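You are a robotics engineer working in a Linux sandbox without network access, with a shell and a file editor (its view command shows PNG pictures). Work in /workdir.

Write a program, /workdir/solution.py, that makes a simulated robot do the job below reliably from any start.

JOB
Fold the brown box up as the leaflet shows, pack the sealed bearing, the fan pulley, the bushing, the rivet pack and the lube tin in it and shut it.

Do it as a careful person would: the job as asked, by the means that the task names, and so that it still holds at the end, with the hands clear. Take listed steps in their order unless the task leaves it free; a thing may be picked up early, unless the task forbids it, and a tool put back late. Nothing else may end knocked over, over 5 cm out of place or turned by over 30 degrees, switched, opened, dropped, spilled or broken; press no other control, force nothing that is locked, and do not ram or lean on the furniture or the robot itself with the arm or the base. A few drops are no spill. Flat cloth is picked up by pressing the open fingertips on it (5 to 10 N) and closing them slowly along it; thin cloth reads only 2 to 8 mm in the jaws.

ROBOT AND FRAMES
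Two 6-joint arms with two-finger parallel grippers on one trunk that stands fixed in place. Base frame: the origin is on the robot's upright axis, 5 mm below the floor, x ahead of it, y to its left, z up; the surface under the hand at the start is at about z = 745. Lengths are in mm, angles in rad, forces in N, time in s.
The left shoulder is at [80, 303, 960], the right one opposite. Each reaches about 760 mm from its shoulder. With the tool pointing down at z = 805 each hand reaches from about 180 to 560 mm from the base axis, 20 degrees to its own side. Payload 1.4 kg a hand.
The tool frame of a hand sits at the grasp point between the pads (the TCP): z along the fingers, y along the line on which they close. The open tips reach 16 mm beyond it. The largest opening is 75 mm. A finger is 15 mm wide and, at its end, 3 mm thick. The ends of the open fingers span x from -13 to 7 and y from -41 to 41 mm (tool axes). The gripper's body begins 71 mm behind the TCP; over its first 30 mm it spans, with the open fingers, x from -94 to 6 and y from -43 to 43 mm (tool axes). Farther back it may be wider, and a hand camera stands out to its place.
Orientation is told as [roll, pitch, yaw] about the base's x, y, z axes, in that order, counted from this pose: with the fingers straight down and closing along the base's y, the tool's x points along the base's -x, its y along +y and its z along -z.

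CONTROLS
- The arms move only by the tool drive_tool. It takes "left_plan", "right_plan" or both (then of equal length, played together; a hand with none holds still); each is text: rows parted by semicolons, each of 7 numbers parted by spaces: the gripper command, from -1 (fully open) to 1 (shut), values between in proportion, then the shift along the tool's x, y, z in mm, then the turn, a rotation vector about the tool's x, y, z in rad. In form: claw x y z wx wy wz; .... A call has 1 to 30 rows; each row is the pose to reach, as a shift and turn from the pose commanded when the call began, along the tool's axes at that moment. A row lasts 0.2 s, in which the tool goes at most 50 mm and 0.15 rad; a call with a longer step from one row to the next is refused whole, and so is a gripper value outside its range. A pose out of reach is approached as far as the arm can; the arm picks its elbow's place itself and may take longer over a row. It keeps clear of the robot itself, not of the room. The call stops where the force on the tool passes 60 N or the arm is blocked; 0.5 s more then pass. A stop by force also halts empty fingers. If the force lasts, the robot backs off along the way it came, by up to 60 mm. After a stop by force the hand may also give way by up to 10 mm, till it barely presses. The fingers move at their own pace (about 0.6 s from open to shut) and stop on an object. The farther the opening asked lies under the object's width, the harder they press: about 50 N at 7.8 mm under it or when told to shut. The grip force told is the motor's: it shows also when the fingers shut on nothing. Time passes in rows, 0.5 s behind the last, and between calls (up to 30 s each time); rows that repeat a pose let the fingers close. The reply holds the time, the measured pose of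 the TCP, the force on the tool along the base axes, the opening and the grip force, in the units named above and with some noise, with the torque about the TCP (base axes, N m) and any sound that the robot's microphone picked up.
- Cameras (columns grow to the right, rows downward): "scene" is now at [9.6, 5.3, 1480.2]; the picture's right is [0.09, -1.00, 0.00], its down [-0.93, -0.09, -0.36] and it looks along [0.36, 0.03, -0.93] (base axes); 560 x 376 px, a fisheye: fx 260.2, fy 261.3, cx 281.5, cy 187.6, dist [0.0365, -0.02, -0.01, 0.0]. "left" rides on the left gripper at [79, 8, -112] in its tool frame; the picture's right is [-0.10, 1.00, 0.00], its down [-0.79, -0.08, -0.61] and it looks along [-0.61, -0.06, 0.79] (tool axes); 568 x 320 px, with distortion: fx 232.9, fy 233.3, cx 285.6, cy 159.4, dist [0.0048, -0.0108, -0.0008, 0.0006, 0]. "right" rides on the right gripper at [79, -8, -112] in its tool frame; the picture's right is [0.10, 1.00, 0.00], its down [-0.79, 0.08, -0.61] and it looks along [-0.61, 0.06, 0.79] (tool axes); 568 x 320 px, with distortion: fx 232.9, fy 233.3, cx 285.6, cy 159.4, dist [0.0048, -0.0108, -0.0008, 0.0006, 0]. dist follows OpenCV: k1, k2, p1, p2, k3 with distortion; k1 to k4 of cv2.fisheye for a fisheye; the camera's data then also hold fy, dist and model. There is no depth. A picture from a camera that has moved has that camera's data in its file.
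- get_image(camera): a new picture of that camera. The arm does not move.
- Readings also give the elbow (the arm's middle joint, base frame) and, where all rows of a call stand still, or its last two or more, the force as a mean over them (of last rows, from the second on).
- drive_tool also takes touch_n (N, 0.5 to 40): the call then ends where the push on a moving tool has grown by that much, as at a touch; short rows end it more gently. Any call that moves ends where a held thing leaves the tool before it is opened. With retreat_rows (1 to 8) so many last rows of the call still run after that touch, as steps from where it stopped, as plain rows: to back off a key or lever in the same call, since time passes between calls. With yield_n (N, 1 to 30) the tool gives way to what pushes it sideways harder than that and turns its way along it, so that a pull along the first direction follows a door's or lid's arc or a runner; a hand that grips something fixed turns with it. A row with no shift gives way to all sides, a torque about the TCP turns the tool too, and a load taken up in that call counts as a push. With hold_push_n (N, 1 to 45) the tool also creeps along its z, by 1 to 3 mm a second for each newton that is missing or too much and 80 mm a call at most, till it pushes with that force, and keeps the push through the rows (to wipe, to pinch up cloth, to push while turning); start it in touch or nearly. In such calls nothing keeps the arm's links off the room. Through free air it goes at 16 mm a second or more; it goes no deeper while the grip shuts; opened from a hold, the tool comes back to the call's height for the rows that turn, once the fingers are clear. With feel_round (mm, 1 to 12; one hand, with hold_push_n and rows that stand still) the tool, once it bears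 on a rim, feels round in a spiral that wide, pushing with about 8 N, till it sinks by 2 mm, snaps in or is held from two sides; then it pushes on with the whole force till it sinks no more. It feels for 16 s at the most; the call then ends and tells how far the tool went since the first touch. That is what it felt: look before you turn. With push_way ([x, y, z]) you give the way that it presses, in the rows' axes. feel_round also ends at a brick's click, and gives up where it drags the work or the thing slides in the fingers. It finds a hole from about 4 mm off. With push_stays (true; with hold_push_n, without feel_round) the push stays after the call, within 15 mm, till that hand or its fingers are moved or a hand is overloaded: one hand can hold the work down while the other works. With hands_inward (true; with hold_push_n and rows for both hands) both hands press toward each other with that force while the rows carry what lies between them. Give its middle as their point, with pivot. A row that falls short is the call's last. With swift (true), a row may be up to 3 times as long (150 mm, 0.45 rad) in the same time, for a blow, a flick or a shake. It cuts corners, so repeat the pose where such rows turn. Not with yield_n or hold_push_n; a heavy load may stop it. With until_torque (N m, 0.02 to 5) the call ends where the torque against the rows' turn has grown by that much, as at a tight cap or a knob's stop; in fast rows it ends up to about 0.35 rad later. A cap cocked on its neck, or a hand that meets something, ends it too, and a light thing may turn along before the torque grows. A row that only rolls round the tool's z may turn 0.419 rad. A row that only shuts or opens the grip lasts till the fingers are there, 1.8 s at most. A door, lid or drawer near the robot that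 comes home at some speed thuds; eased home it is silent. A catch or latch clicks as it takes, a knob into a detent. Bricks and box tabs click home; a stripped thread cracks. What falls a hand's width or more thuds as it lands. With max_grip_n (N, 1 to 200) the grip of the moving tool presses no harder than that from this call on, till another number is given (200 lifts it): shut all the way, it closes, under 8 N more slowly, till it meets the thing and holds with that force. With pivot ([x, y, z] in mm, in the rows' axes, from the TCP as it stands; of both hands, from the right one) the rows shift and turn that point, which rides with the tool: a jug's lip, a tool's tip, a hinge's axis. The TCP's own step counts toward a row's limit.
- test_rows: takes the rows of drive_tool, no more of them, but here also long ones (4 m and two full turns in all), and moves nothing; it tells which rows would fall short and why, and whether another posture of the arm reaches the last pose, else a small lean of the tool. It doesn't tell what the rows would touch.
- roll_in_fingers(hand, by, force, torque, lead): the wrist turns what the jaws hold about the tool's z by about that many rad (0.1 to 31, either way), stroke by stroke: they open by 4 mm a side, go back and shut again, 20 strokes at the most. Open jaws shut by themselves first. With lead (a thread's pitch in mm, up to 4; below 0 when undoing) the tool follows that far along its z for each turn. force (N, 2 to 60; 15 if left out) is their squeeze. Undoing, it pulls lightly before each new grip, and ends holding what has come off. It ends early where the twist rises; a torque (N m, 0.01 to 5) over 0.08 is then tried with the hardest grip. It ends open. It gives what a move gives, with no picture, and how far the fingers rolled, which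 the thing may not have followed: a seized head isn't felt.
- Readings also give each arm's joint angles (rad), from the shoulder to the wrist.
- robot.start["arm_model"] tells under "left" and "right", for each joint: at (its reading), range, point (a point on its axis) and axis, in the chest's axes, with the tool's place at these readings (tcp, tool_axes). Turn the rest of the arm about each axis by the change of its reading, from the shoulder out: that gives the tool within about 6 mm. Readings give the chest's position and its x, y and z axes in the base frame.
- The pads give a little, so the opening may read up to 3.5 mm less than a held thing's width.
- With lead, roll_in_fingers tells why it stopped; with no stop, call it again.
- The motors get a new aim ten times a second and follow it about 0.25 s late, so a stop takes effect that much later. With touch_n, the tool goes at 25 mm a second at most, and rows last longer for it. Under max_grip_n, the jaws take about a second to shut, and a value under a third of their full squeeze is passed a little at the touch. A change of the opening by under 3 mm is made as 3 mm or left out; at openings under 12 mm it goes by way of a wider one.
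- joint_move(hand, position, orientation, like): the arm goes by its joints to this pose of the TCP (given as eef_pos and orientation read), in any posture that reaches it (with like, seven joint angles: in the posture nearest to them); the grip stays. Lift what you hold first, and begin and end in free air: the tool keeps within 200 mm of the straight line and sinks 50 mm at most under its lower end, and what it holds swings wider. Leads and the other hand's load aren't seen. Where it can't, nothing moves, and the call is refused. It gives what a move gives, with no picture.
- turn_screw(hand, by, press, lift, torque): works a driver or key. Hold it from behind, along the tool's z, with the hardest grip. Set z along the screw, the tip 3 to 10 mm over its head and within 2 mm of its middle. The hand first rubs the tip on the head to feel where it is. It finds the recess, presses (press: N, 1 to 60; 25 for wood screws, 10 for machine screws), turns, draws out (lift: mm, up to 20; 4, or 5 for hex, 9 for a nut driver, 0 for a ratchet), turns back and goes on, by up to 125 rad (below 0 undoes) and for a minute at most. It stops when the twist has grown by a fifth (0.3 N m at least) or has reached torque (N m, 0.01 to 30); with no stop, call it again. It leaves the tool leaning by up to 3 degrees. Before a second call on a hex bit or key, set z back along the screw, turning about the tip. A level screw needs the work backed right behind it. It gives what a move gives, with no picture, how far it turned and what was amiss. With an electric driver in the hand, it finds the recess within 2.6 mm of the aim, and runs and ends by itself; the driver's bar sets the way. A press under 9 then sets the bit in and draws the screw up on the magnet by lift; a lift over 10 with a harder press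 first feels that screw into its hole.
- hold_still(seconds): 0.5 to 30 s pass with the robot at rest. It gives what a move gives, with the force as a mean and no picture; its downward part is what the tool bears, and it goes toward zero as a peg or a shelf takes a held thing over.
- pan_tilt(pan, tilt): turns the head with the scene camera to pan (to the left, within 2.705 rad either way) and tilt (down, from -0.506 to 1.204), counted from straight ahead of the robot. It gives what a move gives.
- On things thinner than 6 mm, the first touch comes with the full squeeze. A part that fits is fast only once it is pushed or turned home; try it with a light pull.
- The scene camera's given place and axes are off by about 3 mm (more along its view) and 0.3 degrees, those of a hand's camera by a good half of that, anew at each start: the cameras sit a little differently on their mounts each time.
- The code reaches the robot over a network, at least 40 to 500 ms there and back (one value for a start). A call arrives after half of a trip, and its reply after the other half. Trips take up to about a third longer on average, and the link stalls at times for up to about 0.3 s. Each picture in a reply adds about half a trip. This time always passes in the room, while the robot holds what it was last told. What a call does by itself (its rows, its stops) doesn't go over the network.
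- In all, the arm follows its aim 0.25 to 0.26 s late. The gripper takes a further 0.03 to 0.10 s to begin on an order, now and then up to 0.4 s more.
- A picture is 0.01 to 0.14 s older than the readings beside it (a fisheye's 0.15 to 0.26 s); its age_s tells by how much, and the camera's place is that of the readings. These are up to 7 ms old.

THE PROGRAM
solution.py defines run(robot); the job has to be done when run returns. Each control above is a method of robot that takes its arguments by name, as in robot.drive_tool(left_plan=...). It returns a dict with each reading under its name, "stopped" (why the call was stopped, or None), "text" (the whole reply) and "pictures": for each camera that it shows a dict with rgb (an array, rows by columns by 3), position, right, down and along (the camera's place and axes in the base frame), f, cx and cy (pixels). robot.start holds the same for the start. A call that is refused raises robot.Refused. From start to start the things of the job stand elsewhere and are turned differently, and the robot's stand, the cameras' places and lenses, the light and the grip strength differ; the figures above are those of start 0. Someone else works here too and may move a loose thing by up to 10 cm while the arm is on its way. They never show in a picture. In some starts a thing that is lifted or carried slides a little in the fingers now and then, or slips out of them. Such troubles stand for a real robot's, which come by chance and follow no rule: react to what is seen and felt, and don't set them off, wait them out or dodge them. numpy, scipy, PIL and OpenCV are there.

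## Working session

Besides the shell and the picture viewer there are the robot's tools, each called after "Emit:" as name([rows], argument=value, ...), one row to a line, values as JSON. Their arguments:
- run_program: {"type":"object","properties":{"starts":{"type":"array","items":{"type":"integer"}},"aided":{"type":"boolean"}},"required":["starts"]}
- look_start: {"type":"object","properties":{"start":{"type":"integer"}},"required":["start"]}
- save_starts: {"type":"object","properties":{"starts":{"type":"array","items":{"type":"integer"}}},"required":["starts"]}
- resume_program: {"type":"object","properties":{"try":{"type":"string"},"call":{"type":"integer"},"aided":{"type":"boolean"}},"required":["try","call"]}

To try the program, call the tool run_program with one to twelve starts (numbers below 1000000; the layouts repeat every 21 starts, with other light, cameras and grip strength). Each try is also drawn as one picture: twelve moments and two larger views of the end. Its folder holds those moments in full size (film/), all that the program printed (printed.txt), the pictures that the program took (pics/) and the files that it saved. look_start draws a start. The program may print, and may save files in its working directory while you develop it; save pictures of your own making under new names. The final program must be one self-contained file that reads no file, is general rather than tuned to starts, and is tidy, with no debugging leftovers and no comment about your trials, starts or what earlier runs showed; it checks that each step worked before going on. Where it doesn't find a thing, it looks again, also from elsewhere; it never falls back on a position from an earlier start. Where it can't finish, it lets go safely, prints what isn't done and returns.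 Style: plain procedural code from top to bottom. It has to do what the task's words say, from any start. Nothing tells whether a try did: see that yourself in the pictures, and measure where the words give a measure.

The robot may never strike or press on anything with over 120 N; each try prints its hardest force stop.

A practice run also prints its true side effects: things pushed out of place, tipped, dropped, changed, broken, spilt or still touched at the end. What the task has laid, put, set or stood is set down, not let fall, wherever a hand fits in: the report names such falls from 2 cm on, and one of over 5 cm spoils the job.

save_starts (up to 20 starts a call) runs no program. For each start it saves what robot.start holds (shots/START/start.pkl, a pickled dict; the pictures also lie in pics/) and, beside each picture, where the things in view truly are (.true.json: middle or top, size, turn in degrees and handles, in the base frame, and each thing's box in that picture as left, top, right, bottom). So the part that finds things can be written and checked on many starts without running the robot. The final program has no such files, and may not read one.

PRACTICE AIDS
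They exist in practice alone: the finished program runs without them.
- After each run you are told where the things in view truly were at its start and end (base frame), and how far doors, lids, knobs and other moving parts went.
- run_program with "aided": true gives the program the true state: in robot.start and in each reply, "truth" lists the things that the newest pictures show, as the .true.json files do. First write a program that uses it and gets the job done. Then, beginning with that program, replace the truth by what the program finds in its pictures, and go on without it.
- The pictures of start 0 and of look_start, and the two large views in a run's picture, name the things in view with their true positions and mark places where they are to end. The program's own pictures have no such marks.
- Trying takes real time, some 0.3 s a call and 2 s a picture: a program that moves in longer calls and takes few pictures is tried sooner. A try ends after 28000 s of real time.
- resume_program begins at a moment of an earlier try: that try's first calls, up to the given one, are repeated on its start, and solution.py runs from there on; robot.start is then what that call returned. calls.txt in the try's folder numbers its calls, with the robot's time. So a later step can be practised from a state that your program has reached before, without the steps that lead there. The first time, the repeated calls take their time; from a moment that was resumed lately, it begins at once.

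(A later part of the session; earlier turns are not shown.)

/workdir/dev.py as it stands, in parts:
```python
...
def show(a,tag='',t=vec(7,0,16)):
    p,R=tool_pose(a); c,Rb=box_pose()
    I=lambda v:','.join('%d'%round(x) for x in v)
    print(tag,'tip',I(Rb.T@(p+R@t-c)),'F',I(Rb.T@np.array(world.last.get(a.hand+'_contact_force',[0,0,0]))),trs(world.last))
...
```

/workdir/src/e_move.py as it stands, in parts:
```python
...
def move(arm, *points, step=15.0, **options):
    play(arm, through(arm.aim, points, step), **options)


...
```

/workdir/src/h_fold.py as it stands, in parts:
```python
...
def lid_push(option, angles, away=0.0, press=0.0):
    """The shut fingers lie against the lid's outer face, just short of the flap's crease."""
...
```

```bash
cd /workdir && cat -n src/h_fold.py
```

```text
     1	# ---------------------------------------------------------------- working with a holding hand
     2	
     3	HOLD_GAP = 60.0
     4	PITCHES = np.arange(-20, 41, 10) * DEG
     5	
     6	
     7	def fingertip(y=0.0, pitch=1.0):
     8	    """The lowest point of a finger whose pad is at this y, in the tool frame."""
     9	    return vec(1 + 6 * np.clip(pitch / 0.1, -1, 1), y, 16)
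    10	
    11	
    12	def holding(spots, press):
    13	    """The task of pressing both fingertips on flat card, at one of these places in the box frame."""
    14	    def keys(x, y, heading, pitch):
    15	        point = place(box_point(x, y, CARD / 2), hand_axes(blend(EX, EY, heading), pitch),
    16	                      fingertip(0, pitch), HOLD_GAP, -press * EZ)
    17	        return [shifted(point, 70 * EZ), shifted(point, 0), point]
    18	
    19	    options = [(*spot, heading, pitch) for spot, heading, pitch
    20	               in product(spots, np.arange(0, 360, 30) * DEG, vec(-20, 15, 35) * DEG)]
    21	    return options, keys, lambda x, y, *_: spots[x, y]
    22	
    23	
    24	def choose_pair(what, task, helping, moving):
    25	    """The best options for a task and for the other hand's task that helps it."""
    26	    pairs = []
    27	    for rating, arm, option in ranked(*task, blocks=part_blocks(), touched=card_blocks(moving), count=5):
    28	        if pairs and max(pair[0] for pair in pairs) > rating - 0.1:
    29	            break
    30	        blocks, guarded = part_blocks() + card_blocks(flat_panels()), []
    31	        for p, R, gap, force in task[1](*option):
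    32	            q = true_joints_for(arm, p, R)
    33	            blocks, guarded = blocks + arm_blocks(arm, q), guarded + guard_blocks(arm, q, gap, force)
    34	        for second, _, help_option in ranked(*helping, [other(arm)], blocks, guarded=guarded):
    35	            pairs.append((min(rating, second) + 0.2 * (rating + second - 6), arm, option, help_option))
    36	    if not pairs:
    37	        raise Failed("the arms have no room to " + what)
    38	    rating, arm, option, help_option = max(pairs, key=lambda pair: pair[0])
    39	    log("pair", what, arm.hand, np.round(option, 2).tolist(), np.round(help_option, 2).tolist(), round(rating - 2, 2))  # DEV
    40	    return arm, option, help_option
    41	
    42	
    43	def take_places(what, task, helping, moving):
    44	    """Put the helping hand in its place and bring the other to the start of its task."""
    45	    arm, option, help_option = choose_pair(what, task, helping, moving)
    46	    first, *others = helping[1](*help_option)
    47	    travel(other(arm), first)
    48	    move(other(arm), *others)
    49	    travel(arm, task[1](*option)[0])
    50	    look(arm)
    51	    return arm, option
    52	
    53	
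    54	def work(arm, points, step=6.0, **options):
    55	    """Follow a path while the holding hand leans against its sideways force."""
    56	    path, holder = through(arm.aim, points, step), other(arm)
    57	    p, R, gap, force = holder.aim
    58	    leaning = [(p, R, gap, np.r_[-0.8 * point[3][:2], force[2:]]) for point in path]
    59	    play_joints([track(arm, path), track(holder, leaning)], **options)
    60	    arm.aim, holder.aim = path[-1], leaning[-1]
    61	
    62	
    63	def bend(arm, points, stride=5):
    64	    """Work along points a few at a time, and adjust their forces by how far the hand lags or leads."""
    65	    effort, efforts = 1.0, []
    66	    for first in range(0, len(points), stride):
    67	        work(arm, [(p, R, gap, force * np.repeat((effort, 1), 3))
    68	                   for p, R, gap, force in points[first:first + stride]], 9)
    69	        q = true_joints(arm)
    70	        push = joint_loads(arm, q, arm.aim[3])[1]
    71	        lag = push @ (true_joints_for(arm, *arm.aim[:2]) - q) / (push @ (push / STIFFNESS) + 0.02)
    72	        efforts.append("%.1f %s" % (effort * (1 + lag), trs(world.last)))  # DEV
    73	        effort = np.clip(effort * (1 + 0.7 * lag), 0.4, 1.8)
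    74	    log(" | ".join(efforts))  # DEV
    75	
    76	
    77	def leave(arm):
    78	    """Take both hands away from the box and see how it stands."""
    79	    rest(arm)
    80	    holder = other(arm)
    81	    if not at_rest(holder):
    82	        move(holder, shifted(holder.aim, 0), shifted(holder.aim, 70 * EZ), step=20)
    83	        rest(holder)
    84	    look()
    85	
    86	
    87	def look(arm=None):
    88	    box_may_have_moved()
    89	    return glance(arm)
    90	
    91	
    92	def expect(name, angle, spread=7 * DEG):
    93	    """Forget what was known of a crease, and take it to be near this angle."""
    94	    index = crease(name)
    95	    world.x[index], world.spread[index], world.spread[:, index] = angle, 0, 0
    96	    world.spread[index, index] = spread ** 2
    97	
    98	
    99	def angle_of(name):
   100	    return world.x[crease(name)]
   101	
   102	
   103	# ---------------------------------------------------------------- folding
   104	
   105	CREASE_MOMENT = 1.05            # N mm for each mm of a crease that is being folded
   106	SET = 0.59                      # the share of a fold that stays when it has been held for some seconds
   107	PINCH_PRESS = 33.0
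   108	
   109	
   110	def crease_point(name, option, finger, spot, roll, gap, force=(0, 0)):
   111	    """The jaws lie across a crease, with the tip of the outer (1) or inner (-1) finger at a spot.
   112	
   113	    The spot and the force are counted outward and upward from the crease; the roll leans the hand inward.
   114	    """
   115	    along, flip, pitch = option
   116	    hinge, axis, outward, up = hinge_frame(name)
   117	    R = turn(axis, roll) @ hand_axes(flip * outward, pitch)
   118	    return place(hinge + along * axis + spot[0] * outward + spot[1] * up, R,
   119	                 fingertip(finger * flip * gap / 2, pitch), gap, force[0] * outward + force[1] * up)
   120	
   121	
   122	def crease_options(alongs, *more):
   123	    return list(product(alongs, (1, -1), PITCHES, *more))
   124	
   125	
   126	def crease_cost(along, flip, pitch, roll=-0.35):
   127	    return abs(along) / 200 + abs(pitch - 0.2) / 2 + abs(roll + 0.35) / 2
   128	
   129	
   130	def polar(radius, angle):
   131	    return radius * vec(np.cos(angle), np.sin(angle))
   132	
   133	
   134	def pinch_point(name, option, anchor, roll, gap, press=0.0, order=None):
   135	    """The inner fingertip stands this far inside a crease, and the hand is rolled about it."""
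   136	    p, R, _, force = crease_point(name, option, -1, (-anchor, CARD / 2), roll, gap, (0, -press))
   137	    return p, R, order or gap, force
   138	
   139	
   140	def pinch_task(name, width, roll):
   141	    def keys(*option):
   142	        return [shifted(pinch_point(name, option, 69 - width, 15 * DEG, 75), 55 * EZ),
   143	                pinch_point(name, option, 69 - width, 0, 75, PINCH_PRESS),
   144	                pinch_point(name, option, 69 - width, roll, 65, PINCH_PRESS - 4),
   145	                pinch_point(name, option, 45, 28 * DEG, 25, PINCH_PRESS - 4)]
   146	
   147	    return crease_options((-25, 0, 25)), keys, crease_cost
   148	
   149	
   150	def pinch(arm, name, option, width, start, angle, roll):
   151	    """One stroke toward an angle: one fingertip pins the card while the other carries the panel's edge over.
   152	
   153	    Returns the angle that the stroke should have reached.
   154	    """
   155	    anchor = min(69 - width * np.cos(start), 48)
   156	
   157	    def at(*arguments):
   158	        return pinch_point(name, option, anchor, *arguments)
   159	
   160	    rolls = np.linspace(0, roll, 8)[1:]
   161	    slants = np.arcsin(np.minimum(np.sin(start) + anchor / width * np.sin(rolls), 0.995))
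   162	    gaps = anchor * np.cos(rolls) + width * np.cos(slants)
   163	    least = anchor * np.cos(roll) + max(width * np.cos(angle - roll), 2) + 1
   164	    move(arm, shifted(at(0, 75), 45 * EZ), shifted(at(-0.04, 75), 8 * EZ), step=10, free=True)
   165	    move(arm, *[at(-0.04, 75, press) for press in (0, 4, PINCH_PRESS)], step=3)
   166	    first = grip(arm, 40, 18 if start < 15 * DEG else 11)
   167	    move(arm, *[at(now, gap, PINCH_PRESS, max(gap - 14, least)) for now, gap in zip(rolls, gaps)], step=8)
   168	    if anchor > 37 and angle > roll + np.pi / 2:
   169	        gap = (anchor * np.sin(angle) + CARD / 2 * (1 + np.cos(angle))) / np.sin(angle - roll)
   170	        move(arm, at(roll, gap, PINCH_PRESS, gap - 2), step=3, hold=2, max_grip_n=25)
   171	        reached = angle
   172	    else:
   173	        reached = min(roll + slants[-1], angle)
   174	    call("hold_still", seconds=8 if reached == angle else 2)
   175	    show(arm, "pinch %.0f %s want %.0f" % (anchor, [first, arm.read_gap], reached / DEG), fingertip(-option[1] * arm.read_gap / 2, option[2]))  # DEV
   176	    move(arm, at(roll - 3 * DEG, 75, 20), at(roll - 11 * DEG, 75, 3), shifted(at(15 * DEG, 75), 6 * EZ), step=5)
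   177	    move(arm, shifted(at(15 * DEG, 75), 55 * EZ), free=True)
   178	    return reached
   179	
   180	
   181	def fold_panel(name, angle):
   182	    """Fold a panel to an angle, stroke by stroke."""
   183	    width = PANELS[name].width * world.x[SIZE]
   184	    task = pinch_task(name, width, 31 * DEG)
   185	    arm, option = choose("fold the " + name, *task, blocks=part_blocks())
   186	    travel(arm, task[1](*option)[0])
   187	    look(arm)
   188	    for _ in range(6):
   189	        reached = pinch(arm, name, option, width, angle_of(name), angle, 31 * DEG)
   190	        expect(name, reached * (SET if reached == angle else 0.53))
   191	        look(arm)
   192	        if reached == angle:
   193	            break
   194	    leave(arm)
   195	
   196	
   197	def lift_inner_wall():
   198	    task = pinch_task("wall top", 53, 42 * DEG)
   199	    arm, option = choose("lift the inner wall", *task, blocks=part_blocks())
   200	    travel(arm, task[1](*option)[0])
   201	    look(arm)
   202	    expect("inner wall", 0.5 * pinch(arm, "wall top", option, 53, front_angles()[1], 75 * DEG, 42 * DEG))
   203	    look(arm)
   204	    leave(arm)
   205	
   206	
   207	def fold_ear(name, angle, spots):
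   208	    """Take an ear loosely between the jaws from above and twist it round its upright crease."""
   209	    start = world.x[crease(name)]
   210	
   211	    def at(option, angle, gap=8.0):
   212	        flip, lean, heading = option
   213	        hinge, axis, outward, inward = hinge_frame(name)
   214	        along = blend(outward, inward, angle)
   215	        R = turn(blend(EX, EY, heading), lean) @ hand_axes(flip * unit(cross(along, EZ)))
   216	        return place(hinge + 37 * along, R, vec(-8, 0, 16), gap + 20 * abs(R[:, 1] @ axis))
   217	
   218	    def keys(*option):
   219	        return [shifted(at(option, start, 30), 55 * EZ)] + [at(option, now) for now in np.linspace(start, angle, 4)]
   220	
   221	    options = list(product((1, -1), vec(0, 7, 14, 20) * DEG, np.arange(-150, -29, 30) * DEG))
   222	    arm, option = take_places("fold the " + name, (options, keys, lambda _, lean, __: 2 * lean),
   223	                              holding(spots, 18), [name])
   224	    move(arm, at(option, start, 30), at(option, start), step=10, hold=1, free=True, max_grip_n=40)
   225	    work(arm, [at(option, now) for now in np.linspace(start, angle, 19)], 14)
   226	    show(arm, "ear", vec(-8, 0, 16))  # DEV
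   227	    call("hold_still", seconds=6)
   228	    work(arm, [at(option, now, 25) for now in np.linspace(angle, angle / 2, 8)[2:]]
   229	         + [shifted(at(option, angle / 2, 25), 55 * EZ, 75)], 16)
   230	    expect(name, SET * (angle - 8 * DEG))
   231	    loosen(crease(PANELS[name].parent), 3 * DEG)
   232	    look(arm)
   233	    leave(arm)
   234	
   235	
   236	FRONT = ["front wall", "wall top", "inner wall"]
   237	
   238	
   239	def crease_path(name, option, finger, steps):
   240	    return [crease_point(name, option, finger, spot, roll * DEG, gap, force) for spot, roll, gap, force in steps]
   241	
   242	
   243	def front_angles():
   244	    wall, top, inner = (world.x[crease(name)] for name in FRONT)
   245	    return wall, top + inner
   246	
   247	
   248	FLOOR_SPOTS = {(x, y): abs(x) / 200 for x in (-30, 0, 30) for y in (25, 50)}
   249	
   250	
   251	def raise_front():
   252	    """Take the lifted inner wall between the pads and carry it up till the front wall stands."""
   253	    wall, hem = front_angles()
   254	
   255	    def at(option, wall, gap=0.0, pull=0.0):
   256	        slope = 48 * DEG + wall / 2
   257	        return crease_point("front wall", option, 1, polar(55, wall) + polar(27, slope), slope - np.pi / 2, gap,
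   258	                            polar(pull, wall + np.pi / 2))
   259	
   260	    def under(option, away):
   261	        slope = max(wall + hem, 50 * DEG)
   262	        edge = polar(55, wall) + polar(46, wall + hem) - (0, CARD / 2)
   263	        spot = edge - polar(min((edge[1] - 1) / np.sin(slope), 22), slope) + away
   264	        return crease_point("front wall", option, 1, spot, slope - np.pi / 2, 36)
   265	
   266	    def keys(*option):
   267	        return [under(option, (35, 45)), under(option, (2, 0)), at(option, 60 * DEG, 40),
   268	                at(option, 90 * DEG)]
   269	
   270	    arm, option = take_places("raise the front wall", (crease_options((-25, 0, 25)), keys, crease_cost),
   271	                              holding(FLOOR_SPOTS, 25), FRONT)
   272	    move(arm, under(option, (24, 1)), step=10, free=True)
   273	    move(arm, under(option, (1, 0)), step=5)
   274	    show(arm, "under", fingertip(option[1] * 18, option[2]))  # DEV
   275	    work(arm, between(arm.aim, at(option, wall), 8), max_grip_n=30, hold=2)
   276	    show(arm, "clamp %s" % arm.read_gap, fingertip(0, option[2]))  # DEV
   277	    bend(arm, [at(option, now, pull=3.5) for now in np.linspace(wall + 0.1, 90 * DEG, 15)])
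   278	    call("hold_still", seconds=7)
   279	    work(arm, [at(option, now * DEG) for now in (80, 70, 60)], 12)
   280	    grip(arm, 40, 30)
   281	    move(arm, shifted(arm.aim, 45 * EZ, 75))
   282	    expect("front wall", 48 * DEG)
   283	    expect("inner wall", hem)
   284	    look(arm)
   285	    leave(arm)
   286	
   287	
   288	def roll_hem():
   289	    """Push the inner wall over the ears with one fingertip, the other finger outside, and squeeze it home."""
   290	    first_wall, first_hem = front_angles()
   291	
   292	    def at(option, wall, hem, effort=1.0, away=(0, 0)):
   293	        spot = polar(55, wall) + polar(35, wall + hem) + polar(CARD / 2, wall + hem - np.pi / 2) + away
   294	        roll = np.interp(hem / DEG, (80, 140), (-25, 0)) * DEG
   295	        gap = max((55 * np.cos(wall) + 5 - spot[0]) / np.cos(roll), 38 if hem < np.pi / 2 else 0)
   296	        force = effort * polar(np.interp(wall + hem, (100 * DEG, 170 * DEG), (1.5, 6)),
   297	                               min(wall + hem + 10 * DEG, np.pi) + np.pi / 2)
   298	        return crease_point("front wall", option, -1, spot, roll, gap, force)
   299	
   300	    def keys(*option):
   301	        return [at(option, first_wall, first_hem, 0, (15, 40)), at(option, first_wall, first_hem, 0, (15, 0)),
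   302	                at(option, np.pi / 2, np.pi / 2), at(option, np.pi / 2, 150 * DEG)]
   303	
   304	    arm, option = take_places("roll the inner wall over", (crease_options((-15, 0, 15)), keys, crease_cost),
   305	                              holding(FLOOR_SPOTS, 25), FRONT)
   306	    move(arm, keys(*option)[1], step=10, free=True, max_grip_n=25)
   307	    states = [(wall, hem, effort) for wall, hem, effort
   308	              in np.linspace((first_wall, first_hem, 0.5), (80 * DEG, 55 * DEG, 1), 8)] \
   309	        + [(83 * DEG, hem, 1.2) for hem in np.linspace(60 * DEG, 120 * DEG, 12)]
   310	    work(arm, [at(option, *state) for state in states], 9)
   311	    work(arm, crease_path("front wall", option, -1, [(spot, -8, 34, (2, -12)) for spot in ((-32, 36), (-22, 22))]),
   312	         2, hold=3)
   313	    show(arm, "down %s" % arm.read_gap, fingertip(-option[1] * arm.read_gap / 2, option[2]))  # DEV
   314	    work(arm, crease_path("front wall", option, 1, [((1.5, 20), -3, 0, (0, -10))]), 3, max_grip_n=200, hold=5)
   315	    show(arm, "squeeze %s" % arm.read_gap, fingertip(-option[1] * arm.read_gap / 2, option[2]))  # DEV
   316	    clicks = world.clicks
   317	    for roll in (20, 24, 28):
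   318	        if world.clicks - clicks >= 2:
   319	            break
   320	        work(arm, crease_path("front wall", option, 0, [((-3.5, 20), 0, 17, (0, 0)), ((-3.5, 28), -3, 17, (0, 4))]),
   321	             3, hold=2)
   322	        grip(arm, 0, 35)
   323	        p, R, gap, force = crease_point("front wall", option, 0, (-2, 27), roll * DEG, 0, (0, -12))
   324	        work(arm, [(p, R, gap, force - np.r_[0, 0, 0, 55 * option[1] * EY])], 3, hold=10)
   325	        show(arm, "roll %s" % arm.read_gap, fingertip(-option[1] * arm.read_gap / 2, option[2]))  # DEV
   326	    call("hold_still", seconds=4)
   327	    work(arm, [shifted(arm.aim, 0, 40)] + crease_path("front wall", option, 0, [((-3.5, 28), 0, 40, (0, 0))]), 4)
   328	    move(arm, shifted(arm.aim, 65 * EZ, 75))
   329	    for name in FRONT + ["left side", "right side", "left front ear", "right front ear"]:
   330	        expect(name, np.pi / 2, DEG)
   331	    look(arm)
   332	    leave(arm)
   333	
   334	
   335	LID = ["back wall", "lid", "flap", "left wing", "right wing"]
   336	
   337	
   338	def lid_angles():
   339	    return vec(world.x[crease("back wall")], world.x[crease("lid")])
   340	
   341	
   342	def lid_ridge(wall, lid):
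   343	    """Where the flap's crease is, counted from the back wall's crease."""
   344	    return polar(48, wall) + polar(173, wall + lid)
   345	
   346	
   347	TRAY_SPOTS = {(x, y): abs(x) / 200 for x in (-30, 0, 30) for y in (-40, -20, 0, 30)}
   348	
   349	
   350	def lift_lid():
   351	    """Lift the lid by its upright flap, so that a finger gets under it."""
   352	    flap, top = world.x[crease("flap")], 70 * DEG
   353	
   354	    def at(option, slope, gap):
   355	        roll = max(slope + flap - 92 * DEG, -40 * DEG)
   356	        spot = lid_ridge(0.8 * slope, 0.2 * slope) + polar(18, slope + flap) + polar(min(gap / 2, 9), roll)
   357	        return crease_point("back wall", option, 1, spot, roll, gap)
   358	
   359	    def keys(*option):
   360	        first = at(option, 0, 30)
   361	        return [shifted(first, -55 * first[1][:, 2]), first, at(option, top, 0)]
   362	
   363	    arm, option = take_places("lift the lid", (crease_options((-25, 0, 25)), keys, crease_cost),
   364	                              holding(TRAY_SPOTS, 15), LID)
   365	    move(arm, at(option, 0, 30), step=10, free=True)
   366	    grip(arm, 0, 20)
   367	    work(arm, [at(option, now, 0) for now in np.linspace(0, top, 10)], 15)
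   368	    call("hold_still", seconds=7)
   369	    work(arm, [at(option, now, 0) for now in np.linspace(top, 0.35 * top, 6)], 15)
   370	    grip(arm, 40, 20)
   371	    move(arm, shifted(arm.aim, -50 * arm.aim[1][:, 2], 75))
   372	    expect("back wall", 26 * DEG)
   373	    expect("lid", 0, 3 * DEG)
   374	    look(arm)
   375	    leave(arm)
   376	
   377	
   378	def lid_push(option, angles, away=0.0, press=0.0):
   379	    """The shut fingers lie against the lid's outer face, just short of the flap's crease."""
   380	    along, twist, pitch = option
   381	    hinge, axis, outward, up = hinge_frame("back wall")
   382	    slope = angles.sum()
   383	    lean = np.interp(slope / DEG, (20, 90), (36, 25)) * DEG
   384	    spot = lid_ridge(*angles) - polar(26, max(slope, np.pi / 2 - lean)) + polar(CARD / 2 + away, slope - np.pi / 2)
   385	    R = turn(axis, -lean - 17 * DEG * abs(np.sin(twist))) @ turn(outward, pitch) @ turn(EZ, twist) @ hand_axes(-axis)
   386	    return place(hinge + along * axis + spot[0] * outward + max(spot[1], 14) * up, R,
   387	                 vec(6 * np.cos(twist), 0, 16), 0.0, -press * EZ)
   388	
   389	
   390	LID_OPTIONS = list(product((-20, 0, 20), vec(-90, -60, -30, 0, 30, 60, 90) * DEG, vec(-25, -12, 0, 12, 25) * DEG))
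   391	
   392	
   393	def lid_cost(along, _, pitch):
   394	    return abs(along) / 100 + abs(pitch) / 2
   395	
   396	
   397	def raise_back():
   398	    """Push the lid up from behind till the back wall stands, and keep it there to set the creases."""
   399	    start, end = np.minimum(lid_angles(), vec(20, 0) * DEG), vec(90, 25) * DEG
   400	
   401	    def keys(*option):
   402	        first = lid_push(option, start, 12)
   403	        return [shifted(first, 45 * hinge_frame("back wall")[2] + 15 * EZ), first,
   404	                lid_push(option, end / 2), lid_push(option, end)]
   405	
   406	    arm, option = take_places("raise the back wall", (LID_OPTIONS, keys, lid_cost), holding(TRAY_SPOTS, 15), LID)
   407	    move(arm, keys(*option)[1], step=10, free=True)
   408	    work(arm, [lid_push(option, now) for now in np.r_[np.linspace(start, (end[0], 15 * DEG), 14), [end]]], 14)
   409	    call("hold_still", seconds=9)
   410	    work(arm, [lid_push(option, now) for now in np.linspace(end, 0.4 * end, 8)], 25)
   411	    move(arm, shifted(arm.aim, 60 * hinge_frame("back wall")[2]))
   412	    expect("back wall", 48 * DEG)
   413	    expect("lid", 11 * DEG, 4 * DEG)
   414	    leave(arm)
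   415	
   416	
   417	def fence():
   418	    """The task of standing both fingertips against the outside of the front wall."""
   419	    hinge, axis, outward, up = hinge_frame("front wall")
   420	
   421	    def keys(flip, pitch, height):
   422	        point = place(hinge + 4 * outward + height * up, hand_axes(flip * axis, flip * pitch),
   423	                      vec(1 - 6 * flip, 0, 16), 75.0)
   424	        return [shifted(point, 35 * outward + 30 * up), point]
   425	
   426	    return list(product((1, -1), vec(30, 40, 48, 55) * DEG, (25, 35))), keys, lambda *_: 0
   427	
   428	
   429	def shut_lid():
   430	    """Swing the lid over with the fingertips, while the other hand keeps the box from sliding."""
   431	    start, middle, end = np.minimum(lid_angles(), vec(45, 8) * DEG), vec(90, 45) * DEG, vec(90, 90) * DEG
   432	
   433	    def keys(*option):
   434	        first = lid_push(option, start, 20)
   435	        return [shifted(first, 45 * hinge_frame("back wall")[2]), first,
   436	                lid_push(option, middle), lid_push(option, end, press=15)]
   437	
   438	    arm, option = take_places("shut the lid", (LID_OPTIONS, keys, lid_cost), fence(), LID)
   439	    move(arm, keys(*option)[1], step=10, free=True)
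   440	    for now in np.linspace(start, middle, 4)[1:]:
   441	        move(arm, lid_push(option, now), step=12)
   442	        for now in (60, 70, 76, 80, 85, 90):
   443	        move(arm, lid_push(option, vec(90, now) * DEG), step=6)
   444	            show(arm, "lid %d" % now)  # DEV
   445	    move(arm, lid_push(option, end, press=15))
   446	    call("hold_still", seconds=8)
   447	    move(arm, shifted(arm.aim, 0), shifted(arm.aim, 80 * EZ))
   448	    leave(arm)
```

```bash
cd /workdir && cat dev.py exp.py dry.py rec.py solution.py lg.py mont.py
```

```text
import glob,os,pickle
D=os.path.dirname(os.path.abspath(__file__))
for f in sorted(glob.glob(D+'/src/*.py')): exec(compile(open(f).read(),f,'exec'))
np.set_printoptions(suppress=True,precision=1,linewidth=200)
SH={'left side':'Ls','right side':'Rs','left front ear':'Lfe','right front ear':'Rfe','left back ear':'Lbe','right back ear':'Rbe','front wall':'F','wall top':'T','inner wall':'I','back wall':'B','lid':'Lid','lid flap':'Fl','left lid wing':'Lw','right lid wing':'Rw'}
MY={v:k.replace('lid flap','flap').replace('lid wing','wing') for k,v in SH.items()}
def tr(r):
    o={}
    for t in r.get('truth',[]):
        if 'now' in t and t['name'][10:] in SH: o[SH[t['name'][10:]]]=t['now']
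        if t['name']=='brown box': o['box']=(*t['centre'],t['yaw'],t['tilt'])
    return o
_seen={}
def trs(r,all=False):
    o=[]
    for k,v in sorted(tr(r).items()):
        v=tuple(int(a) for a in v) if k=='box' else round(v)
        if all or np.abs(np.subtract(_seen.get(k,0),v)).max()>(2 if k=='box' else 1): o.append(f'{k}={v}'.replace(' ','')); _seen[k]=v
    return ' '.join(o)
log=lambda *a:print(*[np.array(v) if isinstance(v,list) and v and isinstance(v[0],np.floating) else v for v in a])
def show(a,tag='',t=vec(7,0,16)):
    p,R=tool_pose(a); c,Rb=box_pose()
    I=lambda v:','.join('%d'%round(x) for x in v)
    print(tag,'tip',I(Rb.T@(p+R@t-c)),'F',I(Rb.T@np.array(world.last.get(a.hand+'_contact_force',[0,0,0]))),trs(world.last))
def truth_update(cams=('scene','left','right'),box=False):
    r={'truth':sum([call('get_image',camera=cam).get('truth',[]) for cam in cams],[])}
    for k,v in tr(r).items():
        if k!='box': world.x[crease(MY[k])]=v*DEG
    s=trs(r)
    if s: print('T%d'%world.robot.n,s)
def save(tag):
    pickle.dump({k:v for k,v in vars(world).items() if k not in('robot','last')},open(f'ck_{tag}.pkl','wb')); print('CK',tag,'calls',world.robot.n,'t',world.robot.t)
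def restore(rb,f):
    vars(world).update(pickle.load(open(glob.glob(D+'/runs/'+f.replace('/','*/ck_')+'.pkl')[0],'rb'))); world.robot=rb
def setup18(rb):
    begin(rb); world.x[BOX]=380,-100,742,5*DEG
    world.parts={n:SimpleNamespace(centre=vec(*c),size=vec(*s),yaw=y*DEG) for n,c,s,y in(('b',(631,-260,748),(52,52,15),0),('p',(410,-363,751),(56,56,21),0),('u',(295,-346,749),(37,37,17),0),('r',(462,314,750),(64,41,20),-128),('t',(443,445,750),(48,48,20),0))}
    world.furniture=[block((740,30,840),(90,220,100))]
    for a in world.arms: take_control(a)
    for a in world.arms: rest(a)
    call('pan_tilt',pan=-.1,tilt=1.05); truth_update()
def snapshot(): return {'world':pickle.dumps({k:v for k,v in vars(world).items() if k not in('robot','last','views')})}
def overlay(view,k=2):
    im=cv2.resize(view.picture['rgb'][...,::-1],None,fx=k,fy=k,interpolation=cv2.INTER_CUBIC)
    cs,_=cv2.findContours(cv2.resize(np.uint8(view.hidden>0),None,fx=k,fy=k),cv2.RETR_LIST,cv2.CHAIN_APPROX_NONE); cv2.drawContours(im,cs,-1,(255,0,255),1)
    e=getattr(view,'edges',None) or visible_edges(view,world.x,camera_pose(view,world.x)); off=getattr(view,'offset',np.zeros(len(e.panel)))
    for p,o,b in zip(e.pixels,off,e.beyond):
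        cv2.circle(im,tuple(np.int32(((p+.5)*k-.5)*16)),20,(0,255,0) if abs(o)<1.2 else (0,0,255) if np.isfinite(o) else (255,255,0) if b>=0 else (0,255,255),-1,cv2.LINE_AA,4)
    return im[::-1,::-1].copy() if view.arm else im
def sheet(ims,n=2,f='v/a.png'):
    h=max(i.shape[0] for i in ims); w=max(i.shape[1] for i in ims); ims=[np.pad(i,((0,h-i.shape[0]),(0,w-i.shape[1]),(0,0))) for i in ims]
    while len(ims)%n: ims.append(ims[0]*0)
    cv2.imwrite(f,np.vstack([np.hstack(ims[i:i+n]) for i in range(0,len(ims),n)]))
def restore_at(rb,run,n):
    import rec
    d=glob.glob(D+'/runs/'+run+'*')[0]; L=rec.load(d); off=int(open(d+'/calls.txt').read().strip().split('\n')[-1].split()[0])-(len(L)-1)
    _,k,r,note=L[n-off]; vars(world).update(pickle.loads(note['world'])); world.robot=rb; rb.n=n
    fit_view(make_view(r['pictures'][k['camera']],{a.hand:a for a in world.arms}.get(k['camera'])))
def why(task,arms=None,blocks=(),touched=None):
    keys=stack([task[1](*o) for o in task[0]]); p,R,gap,force=keys
    touched=(card_blocks() if touched is None else touched)+[table_block()]
    for a in arms or world.arms:
        q=true_joints_for(a,p,R); m=joint_margin(a,q); c=clearance(a,q,gap,fixed_blocks()+list(blocks),touched)
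        k=np.argmax(np.minimum(m.min(1)/.2,c.min(1)/20)); print(a.hand,np.round(task[0][k],2).tolist(),'jm',m[k].round(2).tolist(),'cl',c[k].round())

TRUE={}; world.clicks=0
def note_truth(r): TRUE.update(tr(r))
_err={}
def compare(arm,share):
    t=tr(world.last); o=[]
    for k,v in t.items():
        if k=='box':
            e=np.r_[world.x[BOX][:2]-v[:2],wrap(world.x[BOX][3]-v[3]*DEG)/DEG]
            if np.abs(e-_err.get(k,0)).max()>3.5: o.append('box%s'%e.round()); _err[k]=e
        else:
            e=world.x[crease(MY[k])]/DEG-v
            if abs(e-_err.get(k,0))>3.5: o.append('%s%+.0f'%(k,e)); _err[k]=e
    s=trs(world.last)
    if o or s or share<.3: print('V%d%s'%(world.robot.n,arm.hand[0] if arm else ''),'%.1f'%share,s,'ERR '*bool(o)+' '.join(o))
from dev import *
def run(rb):
    restore(rb,'015/dragged'); rb.n=47
    for s in('left','right'): fold_panel(s+' side',140*DEG)
    save('sides')
    for e,a in(('front',140),('back',160)):
        for s in('left','right'): fold_ear(f'{s} {e} ear',a*DEG,{(x,y):0 for x in(-50,0,50) for y in(-155,-50,50,130,200,280)})
    save('ears')
    lift_inner_wall(); raise_front(); roll_hem(); save('hem')
    for s in('left','right'): fold_panel(s+' wing',156*DEG)
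    fold_panel('flap',80*DEG); save('flap')
    lift_lid(); raise_back(); save('raised')
"""kinematic dry run of exp.run: catches coding and planning errors"""
import sys,time,traceback,pickle,numpy as np
import dev,exp
from dev import *
class Fake:
    n=0;t=0;note={};start=pickle.load(open('shots/18/start.pkl','rb'))
    class Refused(Exception):pass
def send(arms,commands,**o):
    Fake.n+=1;Fake.t+=len(commands)*.2+.9
    for k,a in enumerate(arms):
        a.command,a.gap=commands[-1,k,:6],commands[-1,k,6]; a.q=getattr(a,'_read',a.command); a.read_gap=max(a.gap,getattr(dev,'FAKEGAP',0))
    return len(commands)
pc=dev.plan_commands
def plan(arm,*a):
    p=pc(arm,*a); arm._read=p.read; return p
dev.plan_commands=plan; dev.send_rows=send
def nop(*a,**k): return 1
for m in(dev,exp):
    for f in('call','glance','truth_update','show','look'): setattr(m,f,nop)
    m.save=lambda t:print('CK',t,Fake.n,round(Fake.t))
import collections; world.last=collections.defaultdict(str)
exp.run(Fake())
import pickle,time
class Rec:
    def __init__(s,robot):
        s.r=robot; s.start=robot.start; s.Refused=robot.Refused; s.f=open('log.pkl','wb'); s.note={}; s.n=0; s.t=0
        pickle.dump(('start',{},robot.start,{}),s.f)
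    def __getattr__(s,name):
        fn=getattr(s.r,name)
        def g(**k):
            t=time.time(); r=fn(**k); s.n+=1; s.t=r.get('time',s.t)
            pickle.dump((name,k,r,dict(s.note,wall=time.time()-t,n=s.n)),s.f); s.f.flush(); s.note={}
            return r
        return g
def load(d):
    L=[]
    with open(d+'/log.pkl','rb') as f:
        while True:
            try: L.append(pickle.load(f))
            except EOFError: return L
import sys,traceback
sys.path.insert(0,'/workdir')
import rec, exp
def run(robot):
    try: exp.run(rec.Rec(robot))
    except Exception as e: print('EXC',repr(e),[f'{f.name}:{f.lineno}' for f in traceback.extract_tb(e.__traceback__)[1:]])
import sys,glob,rec
from dev import *
d=sorted(glob.glob(f'runs/{sys.argv[1]}*'))[-1]; L=rec.load(d)
a,b=[int(v) if v else None for v in sys.argv[2].split(':')]
for i,(n,k,r,_) in list(enumerate(L))[a:b]:
    s=f"{i} {n[:5]} t={r.get('time')} "
    for h in('left','right'):
        if h+'_plan' in k:
            s+=f"{h[0]} n={k[h+'_plan'].count(';')+1} p={np.array(r[h+'_eef_pos']).round()} g={r[h+'_finger_gap']} G={r[h+'_grip_force']} F={np.array(r[h+'_contact_force']).round()} "
            if len(sys.argv)>3: s+=str(np.array(r[h+'_joint angles'])[JOINTS].round(2).tolist())
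    print(s,r.get('stopped') or '',[(q[:30],r[q]) for q in r if 'reach' in q or 'sound' in q or 'heard' in q] or '',trs(r))
import sys,cv2,glob,numpy as np
d=sys.argv[1]
if not d.startswith('runs'): d=sorted(glob.glob(f'runs/{d}*'))[-1]
sel=sys.argv[2:]; fs=sorted(glob.glob(d+'/pics/*.png'),key=lambda f:int(f.split('/')[-1].split('_')[0]))
if sel and ':' in sel[0]:
    a=[int(v) if v else None for v in sel[0].split(':')]
    fs=[f for f in fs if len(sel)<2 or sel[1] in f.split('/')[-1]][slice(*a)]
elif sel: fs=[f for f in fs if str(int(f.split('/')[-1].split('_')[0])) in sel]
ims=[]
for f in fs:
    im=cv2.imread(f)
    im=cv2.resize(im[70:250,120:440],(568,320),interpolation=cv2.INTER_CUBIC) if 'scene' in f else im[::-1,::-1].copy()
    cv2.putText(im,f.split('/')[-1][:-4],(4,16),0,.5,(0,255,255),1); ims.append(im)
n=3 if len(ims)>4 else 2
while len(ims)%n: ims.append(ims[0]*0)
cv2.imwrite('v/a.png',np.vstack([np.hstack(ims[i:i+n]) for i in range(0,len(ims),n)]))
```

```bash
cd /workdir && python - <<'E'
import re
s=open('src/h_fold.py').read()
s=s.replace("""        for now in (60, 70, 76, 80, 85, 90):
        move(arm, lid_push(option, vec(90, now) * DEG), step=6)
            show(arm, "lid %d" % now)  # DEV
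""","""    for now in (60, 70, 76, 80, 85, 90):
        move(arm, lid_push(option, vec(90, now) * DEG), step=6)
""")
open('src/h_fold.py','w').write(s)
E
time timeout 200 python dry.py; ls runs | tail -5; ls runs/033_start18
```

```text
choose fold the left side right [0.0, 1.0, 0.17] 0.6
choose fold the right side right [25.0, -1.0, 0.17] 0.32
CK sides 54 131
pair fold the left front ear right [-1.0, 0.0, -2.62] [-50.0, 200.0, 2.62, 0.26] 1.0
pair fold the right front ear right [1.0, 0.0, -2.62] [-50.0, 200.0, 2.62, 0.26] 1.0
pair fold the left back ear right [-1.0, 0.0, -2.62] [50.0, 280.0, 0.0, 0.61] 1.0
pair fold the right back ear left [1.0, 0.24, -2.62] [-50.0, -155.0, 0.0, 0.26] -0.27
CK ears 92 266
choose lift the inner wall right [0.0, -1.0, 0.17] 0.99
pair raise the front wall right [-25.0, -1.0, 0.17] [0.0, 50.0, 0.52, 0.61] 0.55
1.0  | 1.0  | 1.0 
pair roll the inner wall over right [0.0, -1.0, 0.17] [-30.0, 50.0, 0.52, 0.61] 0.55
CK hem 136 395
choose fold the left wing left [-25.0, -1.0, 0.17] 0.65
choose fold the right wing left [0.0, 1.0, 0.17] 0.98
choose fold the flap left [0.0, 1.0, 0.17] 0.99
CK flap 192 530
pair lift the lid left [25.0, 1.0, 0.7] [0.0, 0.0, 3.14, 0.61] 0.48
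pair raise the back wall left [0.0, -1.05, -0.21] [0.0, -40.0, 3.14, 0.61] -0.2
CK raised 214 602
029_start18
030_start18
031_start18
032_start18
033_start18
calls.txt
ck_raised.pkl
ck_shut.pkl
film
film.png
log.pkl
pics
printed.txt
solution.py
real	0m6.261s
user	0m6.299s
sys	0m0.074s
```

View /workdir/start0/pics/000_scene.png

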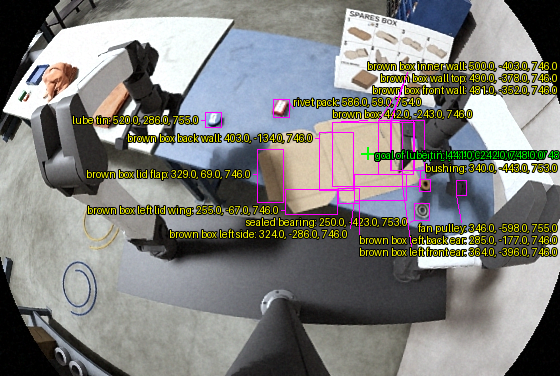

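Emit:
resume_program(try="015_start18", call=47, aided=true)

```text
start 18: the program ran to its end; ended at 817 s after 285 calls; force stops 0; side effects: none; picture: runs/034_start18/film.png
truly, at the start (base frame, mm): brown box middle [380.0, -100.0, 742.0], turned 5.0 degrees; sealed bearing middle [631.0, -260.0, 748.0], turned 115.0 degrees; brown box inside top [380.0, -98.0, 743.0], turned 5.0 degrees; fan pulley middle [410.0, -363.0, 751.0], turned 34.0 degrees; bushing middle [295.0, -346.0, 749.0], turned -121.0 degrees; rivet pack middle [462.0, 314.0, 750.0], turned -128.0 degrees; lube tin middle [443.0, 445.0, 750.0], turned -180.0 degrees; brown box wall top middle [393.0, -243.0, 742.0], turned to -0.0 degrees (shut 90.0, open 0.0); brown box inner wall middle [395.0, -270.0, 742.0], turned to 0.0 degrees (shut 90.0, open 0.0); brown box lid middle [361.0, 125.0, 742.0], turned to 0.0 degrees (shut 90.0, open 0.0); brown box front wall middle [390.0, -216.0, 742.0], turned to -0.0 degrees (shut 90.0, open 0.0); brown box back wall middle [371.0, 15.0, 742.0], turned to -0.0 degrees (shut 90.0, open 0.0); brown box left lid wing middle [246.0, 119.0, 742.0], turned to 0.0 degrees (shut 90.0, open 0.0); brown box left front ear middle [265.0, -228.0, 742.0], turned to -0.0 degrees (shut 90.0, open 0.0); brown box left back ear middle [246.0, 4.0, 742.0], turned to 0.0 degrees (shut 90.0, open 0.0); brown box lid flap middle [352.0, 231.0, 742.0], turned to 0.0 degrees (shut 90.0, open 0.0)
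truly, at the end (base frame, mm): brown box middle [528.0, -75.0, 742.0], turned -2.0 degrees; sealed bearing middle [631.0, -260.0, 748.0], turned 115.0 degrees; brown box inside top [528.0, -73.0, 743.0], turned -2.0 degrees; fan pulley middle [410.0, -363.0, 751.0], turned 34.0 degrees; bushing middle [295.0, -346.0, 749.0], turned -121.0 degrees; rivet pack middle [463.0, 323.0, 750.0], turned -127.0 degrees; lube tin middle [443.0, 445.0, 750.0], turned -180.0 degrees; brown box left lid wing middle [436.0, 97.0, 856.0], turned to 89.3 degrees (shut 90.0, open 0.0); brown box lid flap middle [535.0, 159.0, 929.0], turned to 42.2 degrees (shut 90.0, open 0.0); brown box left side middle [426.0, -72.0, 766.0], turned to 88.9 degrees (shut 90.0, open 0.0); brown box wall top middle [525.0, -163.0, 790.0], turned to 79.9 degrees (shut 90.0, open 0.0); brown box front wall middle [525.0, -166.0, 766.0], turned to 89.5 degrees (shut 90.0, open 0.0); brown box inner wall middle [525.0, -159.0, 767.0], turned to 99.1 degrees (shut 90.0, open 0.0); brown box lid middle [533.0, 107.0, 842.0], turned to 9.8 degrees (shut 90.0, open 0.0); brown box left back ear middle [455.0, 16.0, 766.0], turned to 88.9 degrees (shut 90.0, open 0.0)
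truly, parts that move: brown box wall top turns from 90 (shut) to 0 (open) degrees: -0 at the start, -1.1 to 83.2 on the way, 79.9 at the end; brown box inner wall turns from 90 (shut) to 0 (open) degrees: 0 at the start, 0 to 124.4 on the way, 99.1 at the end; brown box lid turns from 90 (shut) to 0 (open) degrees: 0 at the start, -0.6 to 24.2 on the way, 9.8 at the end; brown box front wall turns from 90 (shut) to 0 (open) degrees: -0 at the start, -0 to 90.8 on the way, 89.5 at the end; brown box back wall turns from 90 (shut) to 0 (open) degrees: -0 at the start, -0.5 to 90.6 on the way, 41.8 at the end; brown box left lid wing turns from 90 (shut) to 0 (open) degrees: 0 at the start, 0 to 151 on the way, 89.3 at the end; brown box left front ear turns from 90 (shut) to 0 (open) degrees: -0 at the start, -13.4 to 138.9 on the way, 89.6 at the end; brown box left back ear turns from 90 (shut) to 0 (open) degrees: 0 at the start, -13.3 to 154.1 on the way, 88.9 at the end
] Rbe+89 Rs+87
CK ears calls 175 t 431.2
choose lift the inner wall right [0.0, -1.0, 0.17] 0.99
V177r 0.5  ERR Rfe+74
pinch 16 [68.1, 57.9] want 54 tip 2,-125,3 F -1,-1,30 I=54 T=11
V185r 0.0 I=26 T=1 ERR box[-3.  7.  1.]
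V187 0.5  ERR box[-3.  3.  0.]
pair raise the front wall right [0.0, -1.0, 0.17] [-30.0, 50.0, 0.52, 0.61] 0.54
V191r 0.0  
under tip -1,-174,3 F 3,-2,-2 
clamp 2.3 tip 1,-162,22 F -2,3,1 F=4 I=37 T=6
1.0 F=30 I=28 | 1.0 F=56 I=21 Lfe=79 T=2 | 1.1 F=84 I=11 Lfe=88 T=-1
V202r 0.0 F=47 I=22 Lfe=80 T=1 ERR I+6 Lfe-2
pair roll the inner wall over right [0.0, -1.0, 0.17] [-30.0, 50.0, 0.52, 0.61] 0.54
V210r 0.0  
down 34.1 tip 0,-65,34 F -1,2,16 F=91 I=111 Lfe=91 Ls=84 T=21
squeeze 8.6 tip -3,-85,11 F -6,2,7 I=121 Ls=88 T=58
HEARD heard: click, click
roll 15.5 tip 1,-79,15 F -2,-5,9 I=98 T=83 box=(493,-74,742,3,0)
V221r 0.0 T=80 ERR box[-7.  0. -0.] T+10 Ls+1 I-9 Rfe+90
V225 0.5  ERR box[0. 2. 1.]
CK hem calls 225 t 552.8
choose fold the left wing left [0.0, -1.0, 0.35] 0.93
V227l 0.4  ERR box[-4.  4.  0.]
pinch 30 [66.5, 48.5] want 54 tip -82,242,0 F -1,0,24 Lw=50
V235l 0.5 Lw=27 
pinch 35 [65.6, 34.0] want 106 tip -71,241,0 F 1,0,22 Lw=108 box=(486,-75,742,2,0)
V243l 0.4 Lw=58 
pinch 48 [57.6, 22.8] want 156 tip -59,239,0 F -5,-1,24 Lw=151 box=(482,-74,742,2,0)
V252l 0.4 Lw=89 box=(487,-72,742,3,0) 
V254 0.5  ERR box[1. 3. 1.]
choose fold the right wing left [0.0, -1.0, 0.17] 0.18
pinch 30 [72.0, 47.9] want 54 tip 69,239,-1 F 1,-2,22 box=(493,-70,742,1,0)
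V264l 0.4  ERR box[-7.  3. -1.] Rw+28
pinch 35 [74.1, 33.4] want 100 tip 57,245,-1 F 0,0,23 box=(512,-70,742,-1,0)
V272l 0.0 box=(514,-74,742,-2,0) ERR box[-28.   6.   2.] Rw+53
pinch 46 [74.3, 19.6] want 156 tip 47,244,-2 F 0,-1,23 box=(514,-71,742,-3,0)
V281l 0.0 box=(521,-75,742,-4,0) ERR box[-35.   7.   4.] Rw+92
V283 0.4  ERR box[0. 1. 1.]
choose fold the flap left [0.0, 1.0, 0.35] 0.93
pinch 29 [67.7, 54.1] want 53 tip -2,292,-5 F 3,0,28 Fl=57
V293l 0.4 Fl=29 box=(520,-79,742,-4,0) ERR box[-4.  5.  0.]
pinch 34 [68.0, 56.1] want 80 tip -1,282,-6 F -1,4,30 Fl=77 box=(521,-75,742,-4,0)
V301l 0.4 Fl=44 
V303 0.4  ERR box[0. 1. 1.]
CK flap calls 303 t 728.8
pair lift the lid left [0.0, 1.0, 0.7] [0.0, -20.0, 2.62, 0.26] 0.7
V307l 0.0  
V315l 0.0 B=24 Fl=42 box=(524,-76,742,-3,0) ERR box[-4.  1. -0.]
V319 0.0  
pair raise the back wall left [0.0, -0.52, -0.44] [0.0, -40.0, 3.14, 0.61] 0.04
V323l 0.0  
V332 0.0 Lid=10 box=(528,-75,742,-2,0) ERR box[-8.  0. -1.]
CK raised calls 332 t 817.0
```

```bash
cd /workdir && head -c 4500 runs/034_start18/printed.txt
```

```text
choose fold the left side right [0.0, 1.0, 0.17] 0.6
V49r 0.9 box=(429,-109,742,5,0) 
pinch 21 [65.8, 51.8] want 44 tip -96,-2,2 F -2,0,21 Ls=42 box=(426,-109,742,5,0)
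V57r 0.8 Ls=21 box=(432,-109,742,6,0) 
pinch 25 [66.6, 53.0] want 71 tip -84,0,2 F -3,0,24 Ls=74 box=(428,-110,742,6,0)
V65r 0.8 Ls=39 
pinch 32 [67.3, 29.3] want 109 tip -76,0,2 F 0,0,21 Ls=117 box=(424,-111,742,5,0)
V73r 0.7 Ls=62 box=(427,-112,742,5,0) 
pinch 45 [58.0, 30.1] want 140 tip -44,4,2 F -2,0,23 Lbe=-13 Lfe=-13 Ls=141 box=(439,-107,742,6,0)
V82r 0.7 Lbe=1 Lfe=1 Ls=83 box=(430,-111,742,5,0) 
choose fold the right side right [0.0, -1.0, 0.17] 0.36
pinch 21 [71.0, 52.2] want 44 tip 87,3,0 F 2,1,22 box=(446,-105,742,5,0)
V94r 0.8  ERR box[-6.  0. -0.] Rs+24
pinch 25 [62.1, 44.1] want 74 tip 82,1,0 F 1,1,22 box=(454,-101,742,4,0)
V102r 0.7 box=(452,-98,742,4,0) ERR box[-3. -4. -0.] Rs+41
pinch 33 [74.0, 30.7] want 115 tip 69,-6,1 F 2,0,22 box=(477,-91,742,4,0)
V110r 0.0 box=(481,-79,742,3,0) ERR box[-32. -23.   1.] Rs+61
pinch 46 [73.3, 28.6] want 140 tip 59,-1,1 F 2,1,23 box=(487,-81,742,3,0)
V119r 0.0 box=(487,-76,742,3,0) ERR box[-38. -26.   1.] Rs+82
V121 0.6  ERR box[-4.  2.  0.]
CK sides calls 121 t 268.1
pair fold the left front ear right [-1.0, 0.0, -2.62] [-50.0, 200.0, 2.62, 0.26] 1.0
V125r 0.5  ERR box[-5.  5.  1.]
ear tip -82,-58,29 F 4,1,-1 Lfe=139
V130r 0.6 Lfe=64 ERR Lfe+14
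V134 0.6  ERR box[-2.  2. -0.]
pair fold the right front ear right [1.0, 0.24, -1.57] [-50.0, 200.0, 2.62, 0.26] 0.35
V138r 0.0  
ear tip 87,-60,34 F -2,-1,1 box=(490,-76,742,3,0)
V143r 0.5  ERR Rfe+77
pair fold the left back ear right [-1.0, 0.12, -0.52] [50.0, 280.0, 3.14, -0.35] 0.64
V151r 0.7 box=(489,-79,742,2,0) 
ear tip -94,58,28 F 3,2,-1 Lbe=154 Ls=80 box=(486,-77,742,1,0)
V157r 0.5 Lbe=89 Ls=77 ERR Ls+6
pair fold the right back ear left [1.0, 0.35, -2.09] [-50.0, -155.0, 0.0, -0.35] -0.5
V165l 0.0 box=(489,-75,742,2,0) 
ear tip 98,52,30 F -4,3,2 
V171l 0.4  ERR box[-6.  3. -1.] Rbe+89 Rs+87
CK ears calls 175 t 431.2
choose lift the inner wall right [0.0, -1.0, 0.17] 0.99
V177r 0.5  ERR Rfe+74
pinch 16 [68.1, 57.9] want 54 tip 2,-125,3 F -1,-1,30 I=54 T=11
V185r 0.0 I=26 T=1 ERR box[-3.  7.  1.]
V187 0.5  ERR box[-3.  3.  0.]
pair raise the front wall right [0.0, -1.0, 0.17] [-30.0, 50.0, 0.52, 0.61] 0.54
V191r 0.0  
under tip -1,-174,3 F 3,-2,-2 
clamp 2.3 tip 1,-162,22 F -2,3,1 F=4 I=37 T=6
1.0 F=30 I=28 | 1.0 F=56 I=21 Lfe=79 T=2 | 1.1 F=84 I=11 Lfe=88 T=-1
V202r 0.0 F=47 I=22 Lfe=80 T=1 ERR I+6 Lfe-2
pair roll the inner wall over right [0.0, -1.0, 0.17] [-30.0, 50.0, 0.52, 0.61] 0.54
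V210r 0.0  
down 34.1 tip 0,-65,34 F -1,2,16 F=91 I=111 Lfe=91 Ls=84 T=21
squeeze 8.6 tip -3,-85,11 F -6,2,7 I=121 Ls=88 T=58
HEARD heard: click, click
roll 15.5 tip 1,-79,15 F -2,-5,9 I=98 T=83 box=(493,-74,742,3,0)
V221r 0.0 T=80 ERR box[-7.  0. -0.] T+10 Ls+1 I-9 Rfe+90
V225 0.5  ERR box[0. 2. 1.]
CK hem calls 225 t 552.8
choose fold the left wing left [0.0, -1.0, 0.35] 0.93
V227l 0.4  ERR box[-4.  4.  0.]
pinch 30 [66.5, 48.5] want 54 tip -82,242,0 F -1,0,24 Lw=50
V235l 0.5 Lw=27 
pinch 35 [65.6, 34.0] want 106 tip -71,241,0 F 1,0,22 Lw=108 box=(486,-75,742,2,0)
V243l 0.4 Lw=58 
pinch 48 [57.6, 22.8] want 156 tip -59,239,0 F -5,-1,24 Lw=151 box=(482,-74,742,2,0)
V252l 0.4 Lw=89 box=(487,-72,742,3,0) 
V254 0.5  ERR box[1. 3. 1.]
choose fold the right wing left [0.0, -1.0, 0.17] 0.18
pinch 30 [72.0, 47.9] want 54 tip 69,239,-1 F 1,-2,22 box=(493,-70,742,1,0)
V264l 0.4  ERR box[-7.  3. -1.] Rw+28
pinch 35 [74.1, 33.4] want 100 tip 57,245,-1 F 0,0,23 box=(512,-70,742,-1,0)
V272l 0.0 box=(514,-74,742,-2,0) ERR box[-28.   6.   2.] Rw+53
pinch 46 [74.3, 19.6] want 156 tip 47,244,-2 F 0,-1,23 box=(514,-71,742,-3,0)
V281l 0.0 box=(521,-75,742,-4,0) ERR box[-35.   7.   4.] Rw+92
V283 0.4  ERR box[0. 1. 1.]
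choose fold the flap left [0.0, 1.0, 0.35] 0.93
pinch 29 [67.7, 54.1] want 53 tip -2,292,-5 F 3,0,28 Fl=57
V293l 0.4 Fl=29 box=(520,-79,742,-4,0) ERR box[-4.  5.  0.]
pinch 34 [68.0, 56.1] want 80 tip -1,282,-6 F -1,4,30 Fl=77 box=(521,-75,742,-4,0)
V301l 0.4 Fl=44 
V303 0.4  ERR box[0. 1. 1.]
CK flap calls 303 t 728.8
pair lift the lid left [0.0, 1.0, 0.7] [0.0, -20.0, 2.62, 0.26] 0.7
V307l 0.0  
V315l 0.0 B=24 Fl=42 box=(524,-76,742,-3,0) ERR box[-4.  1. -0.]
V319 0.0  
pair raise the back wall left [0.0, -0.52, -0.44] [0.0, -40.0, 3.14, 0.61] 0.04
V323l 0.0  
V332 0.0 Lid=10 box=(528,-75,742,-2,0) ERR box[-8.  0. -1.]
CK raised calls 332 t 817.0
```

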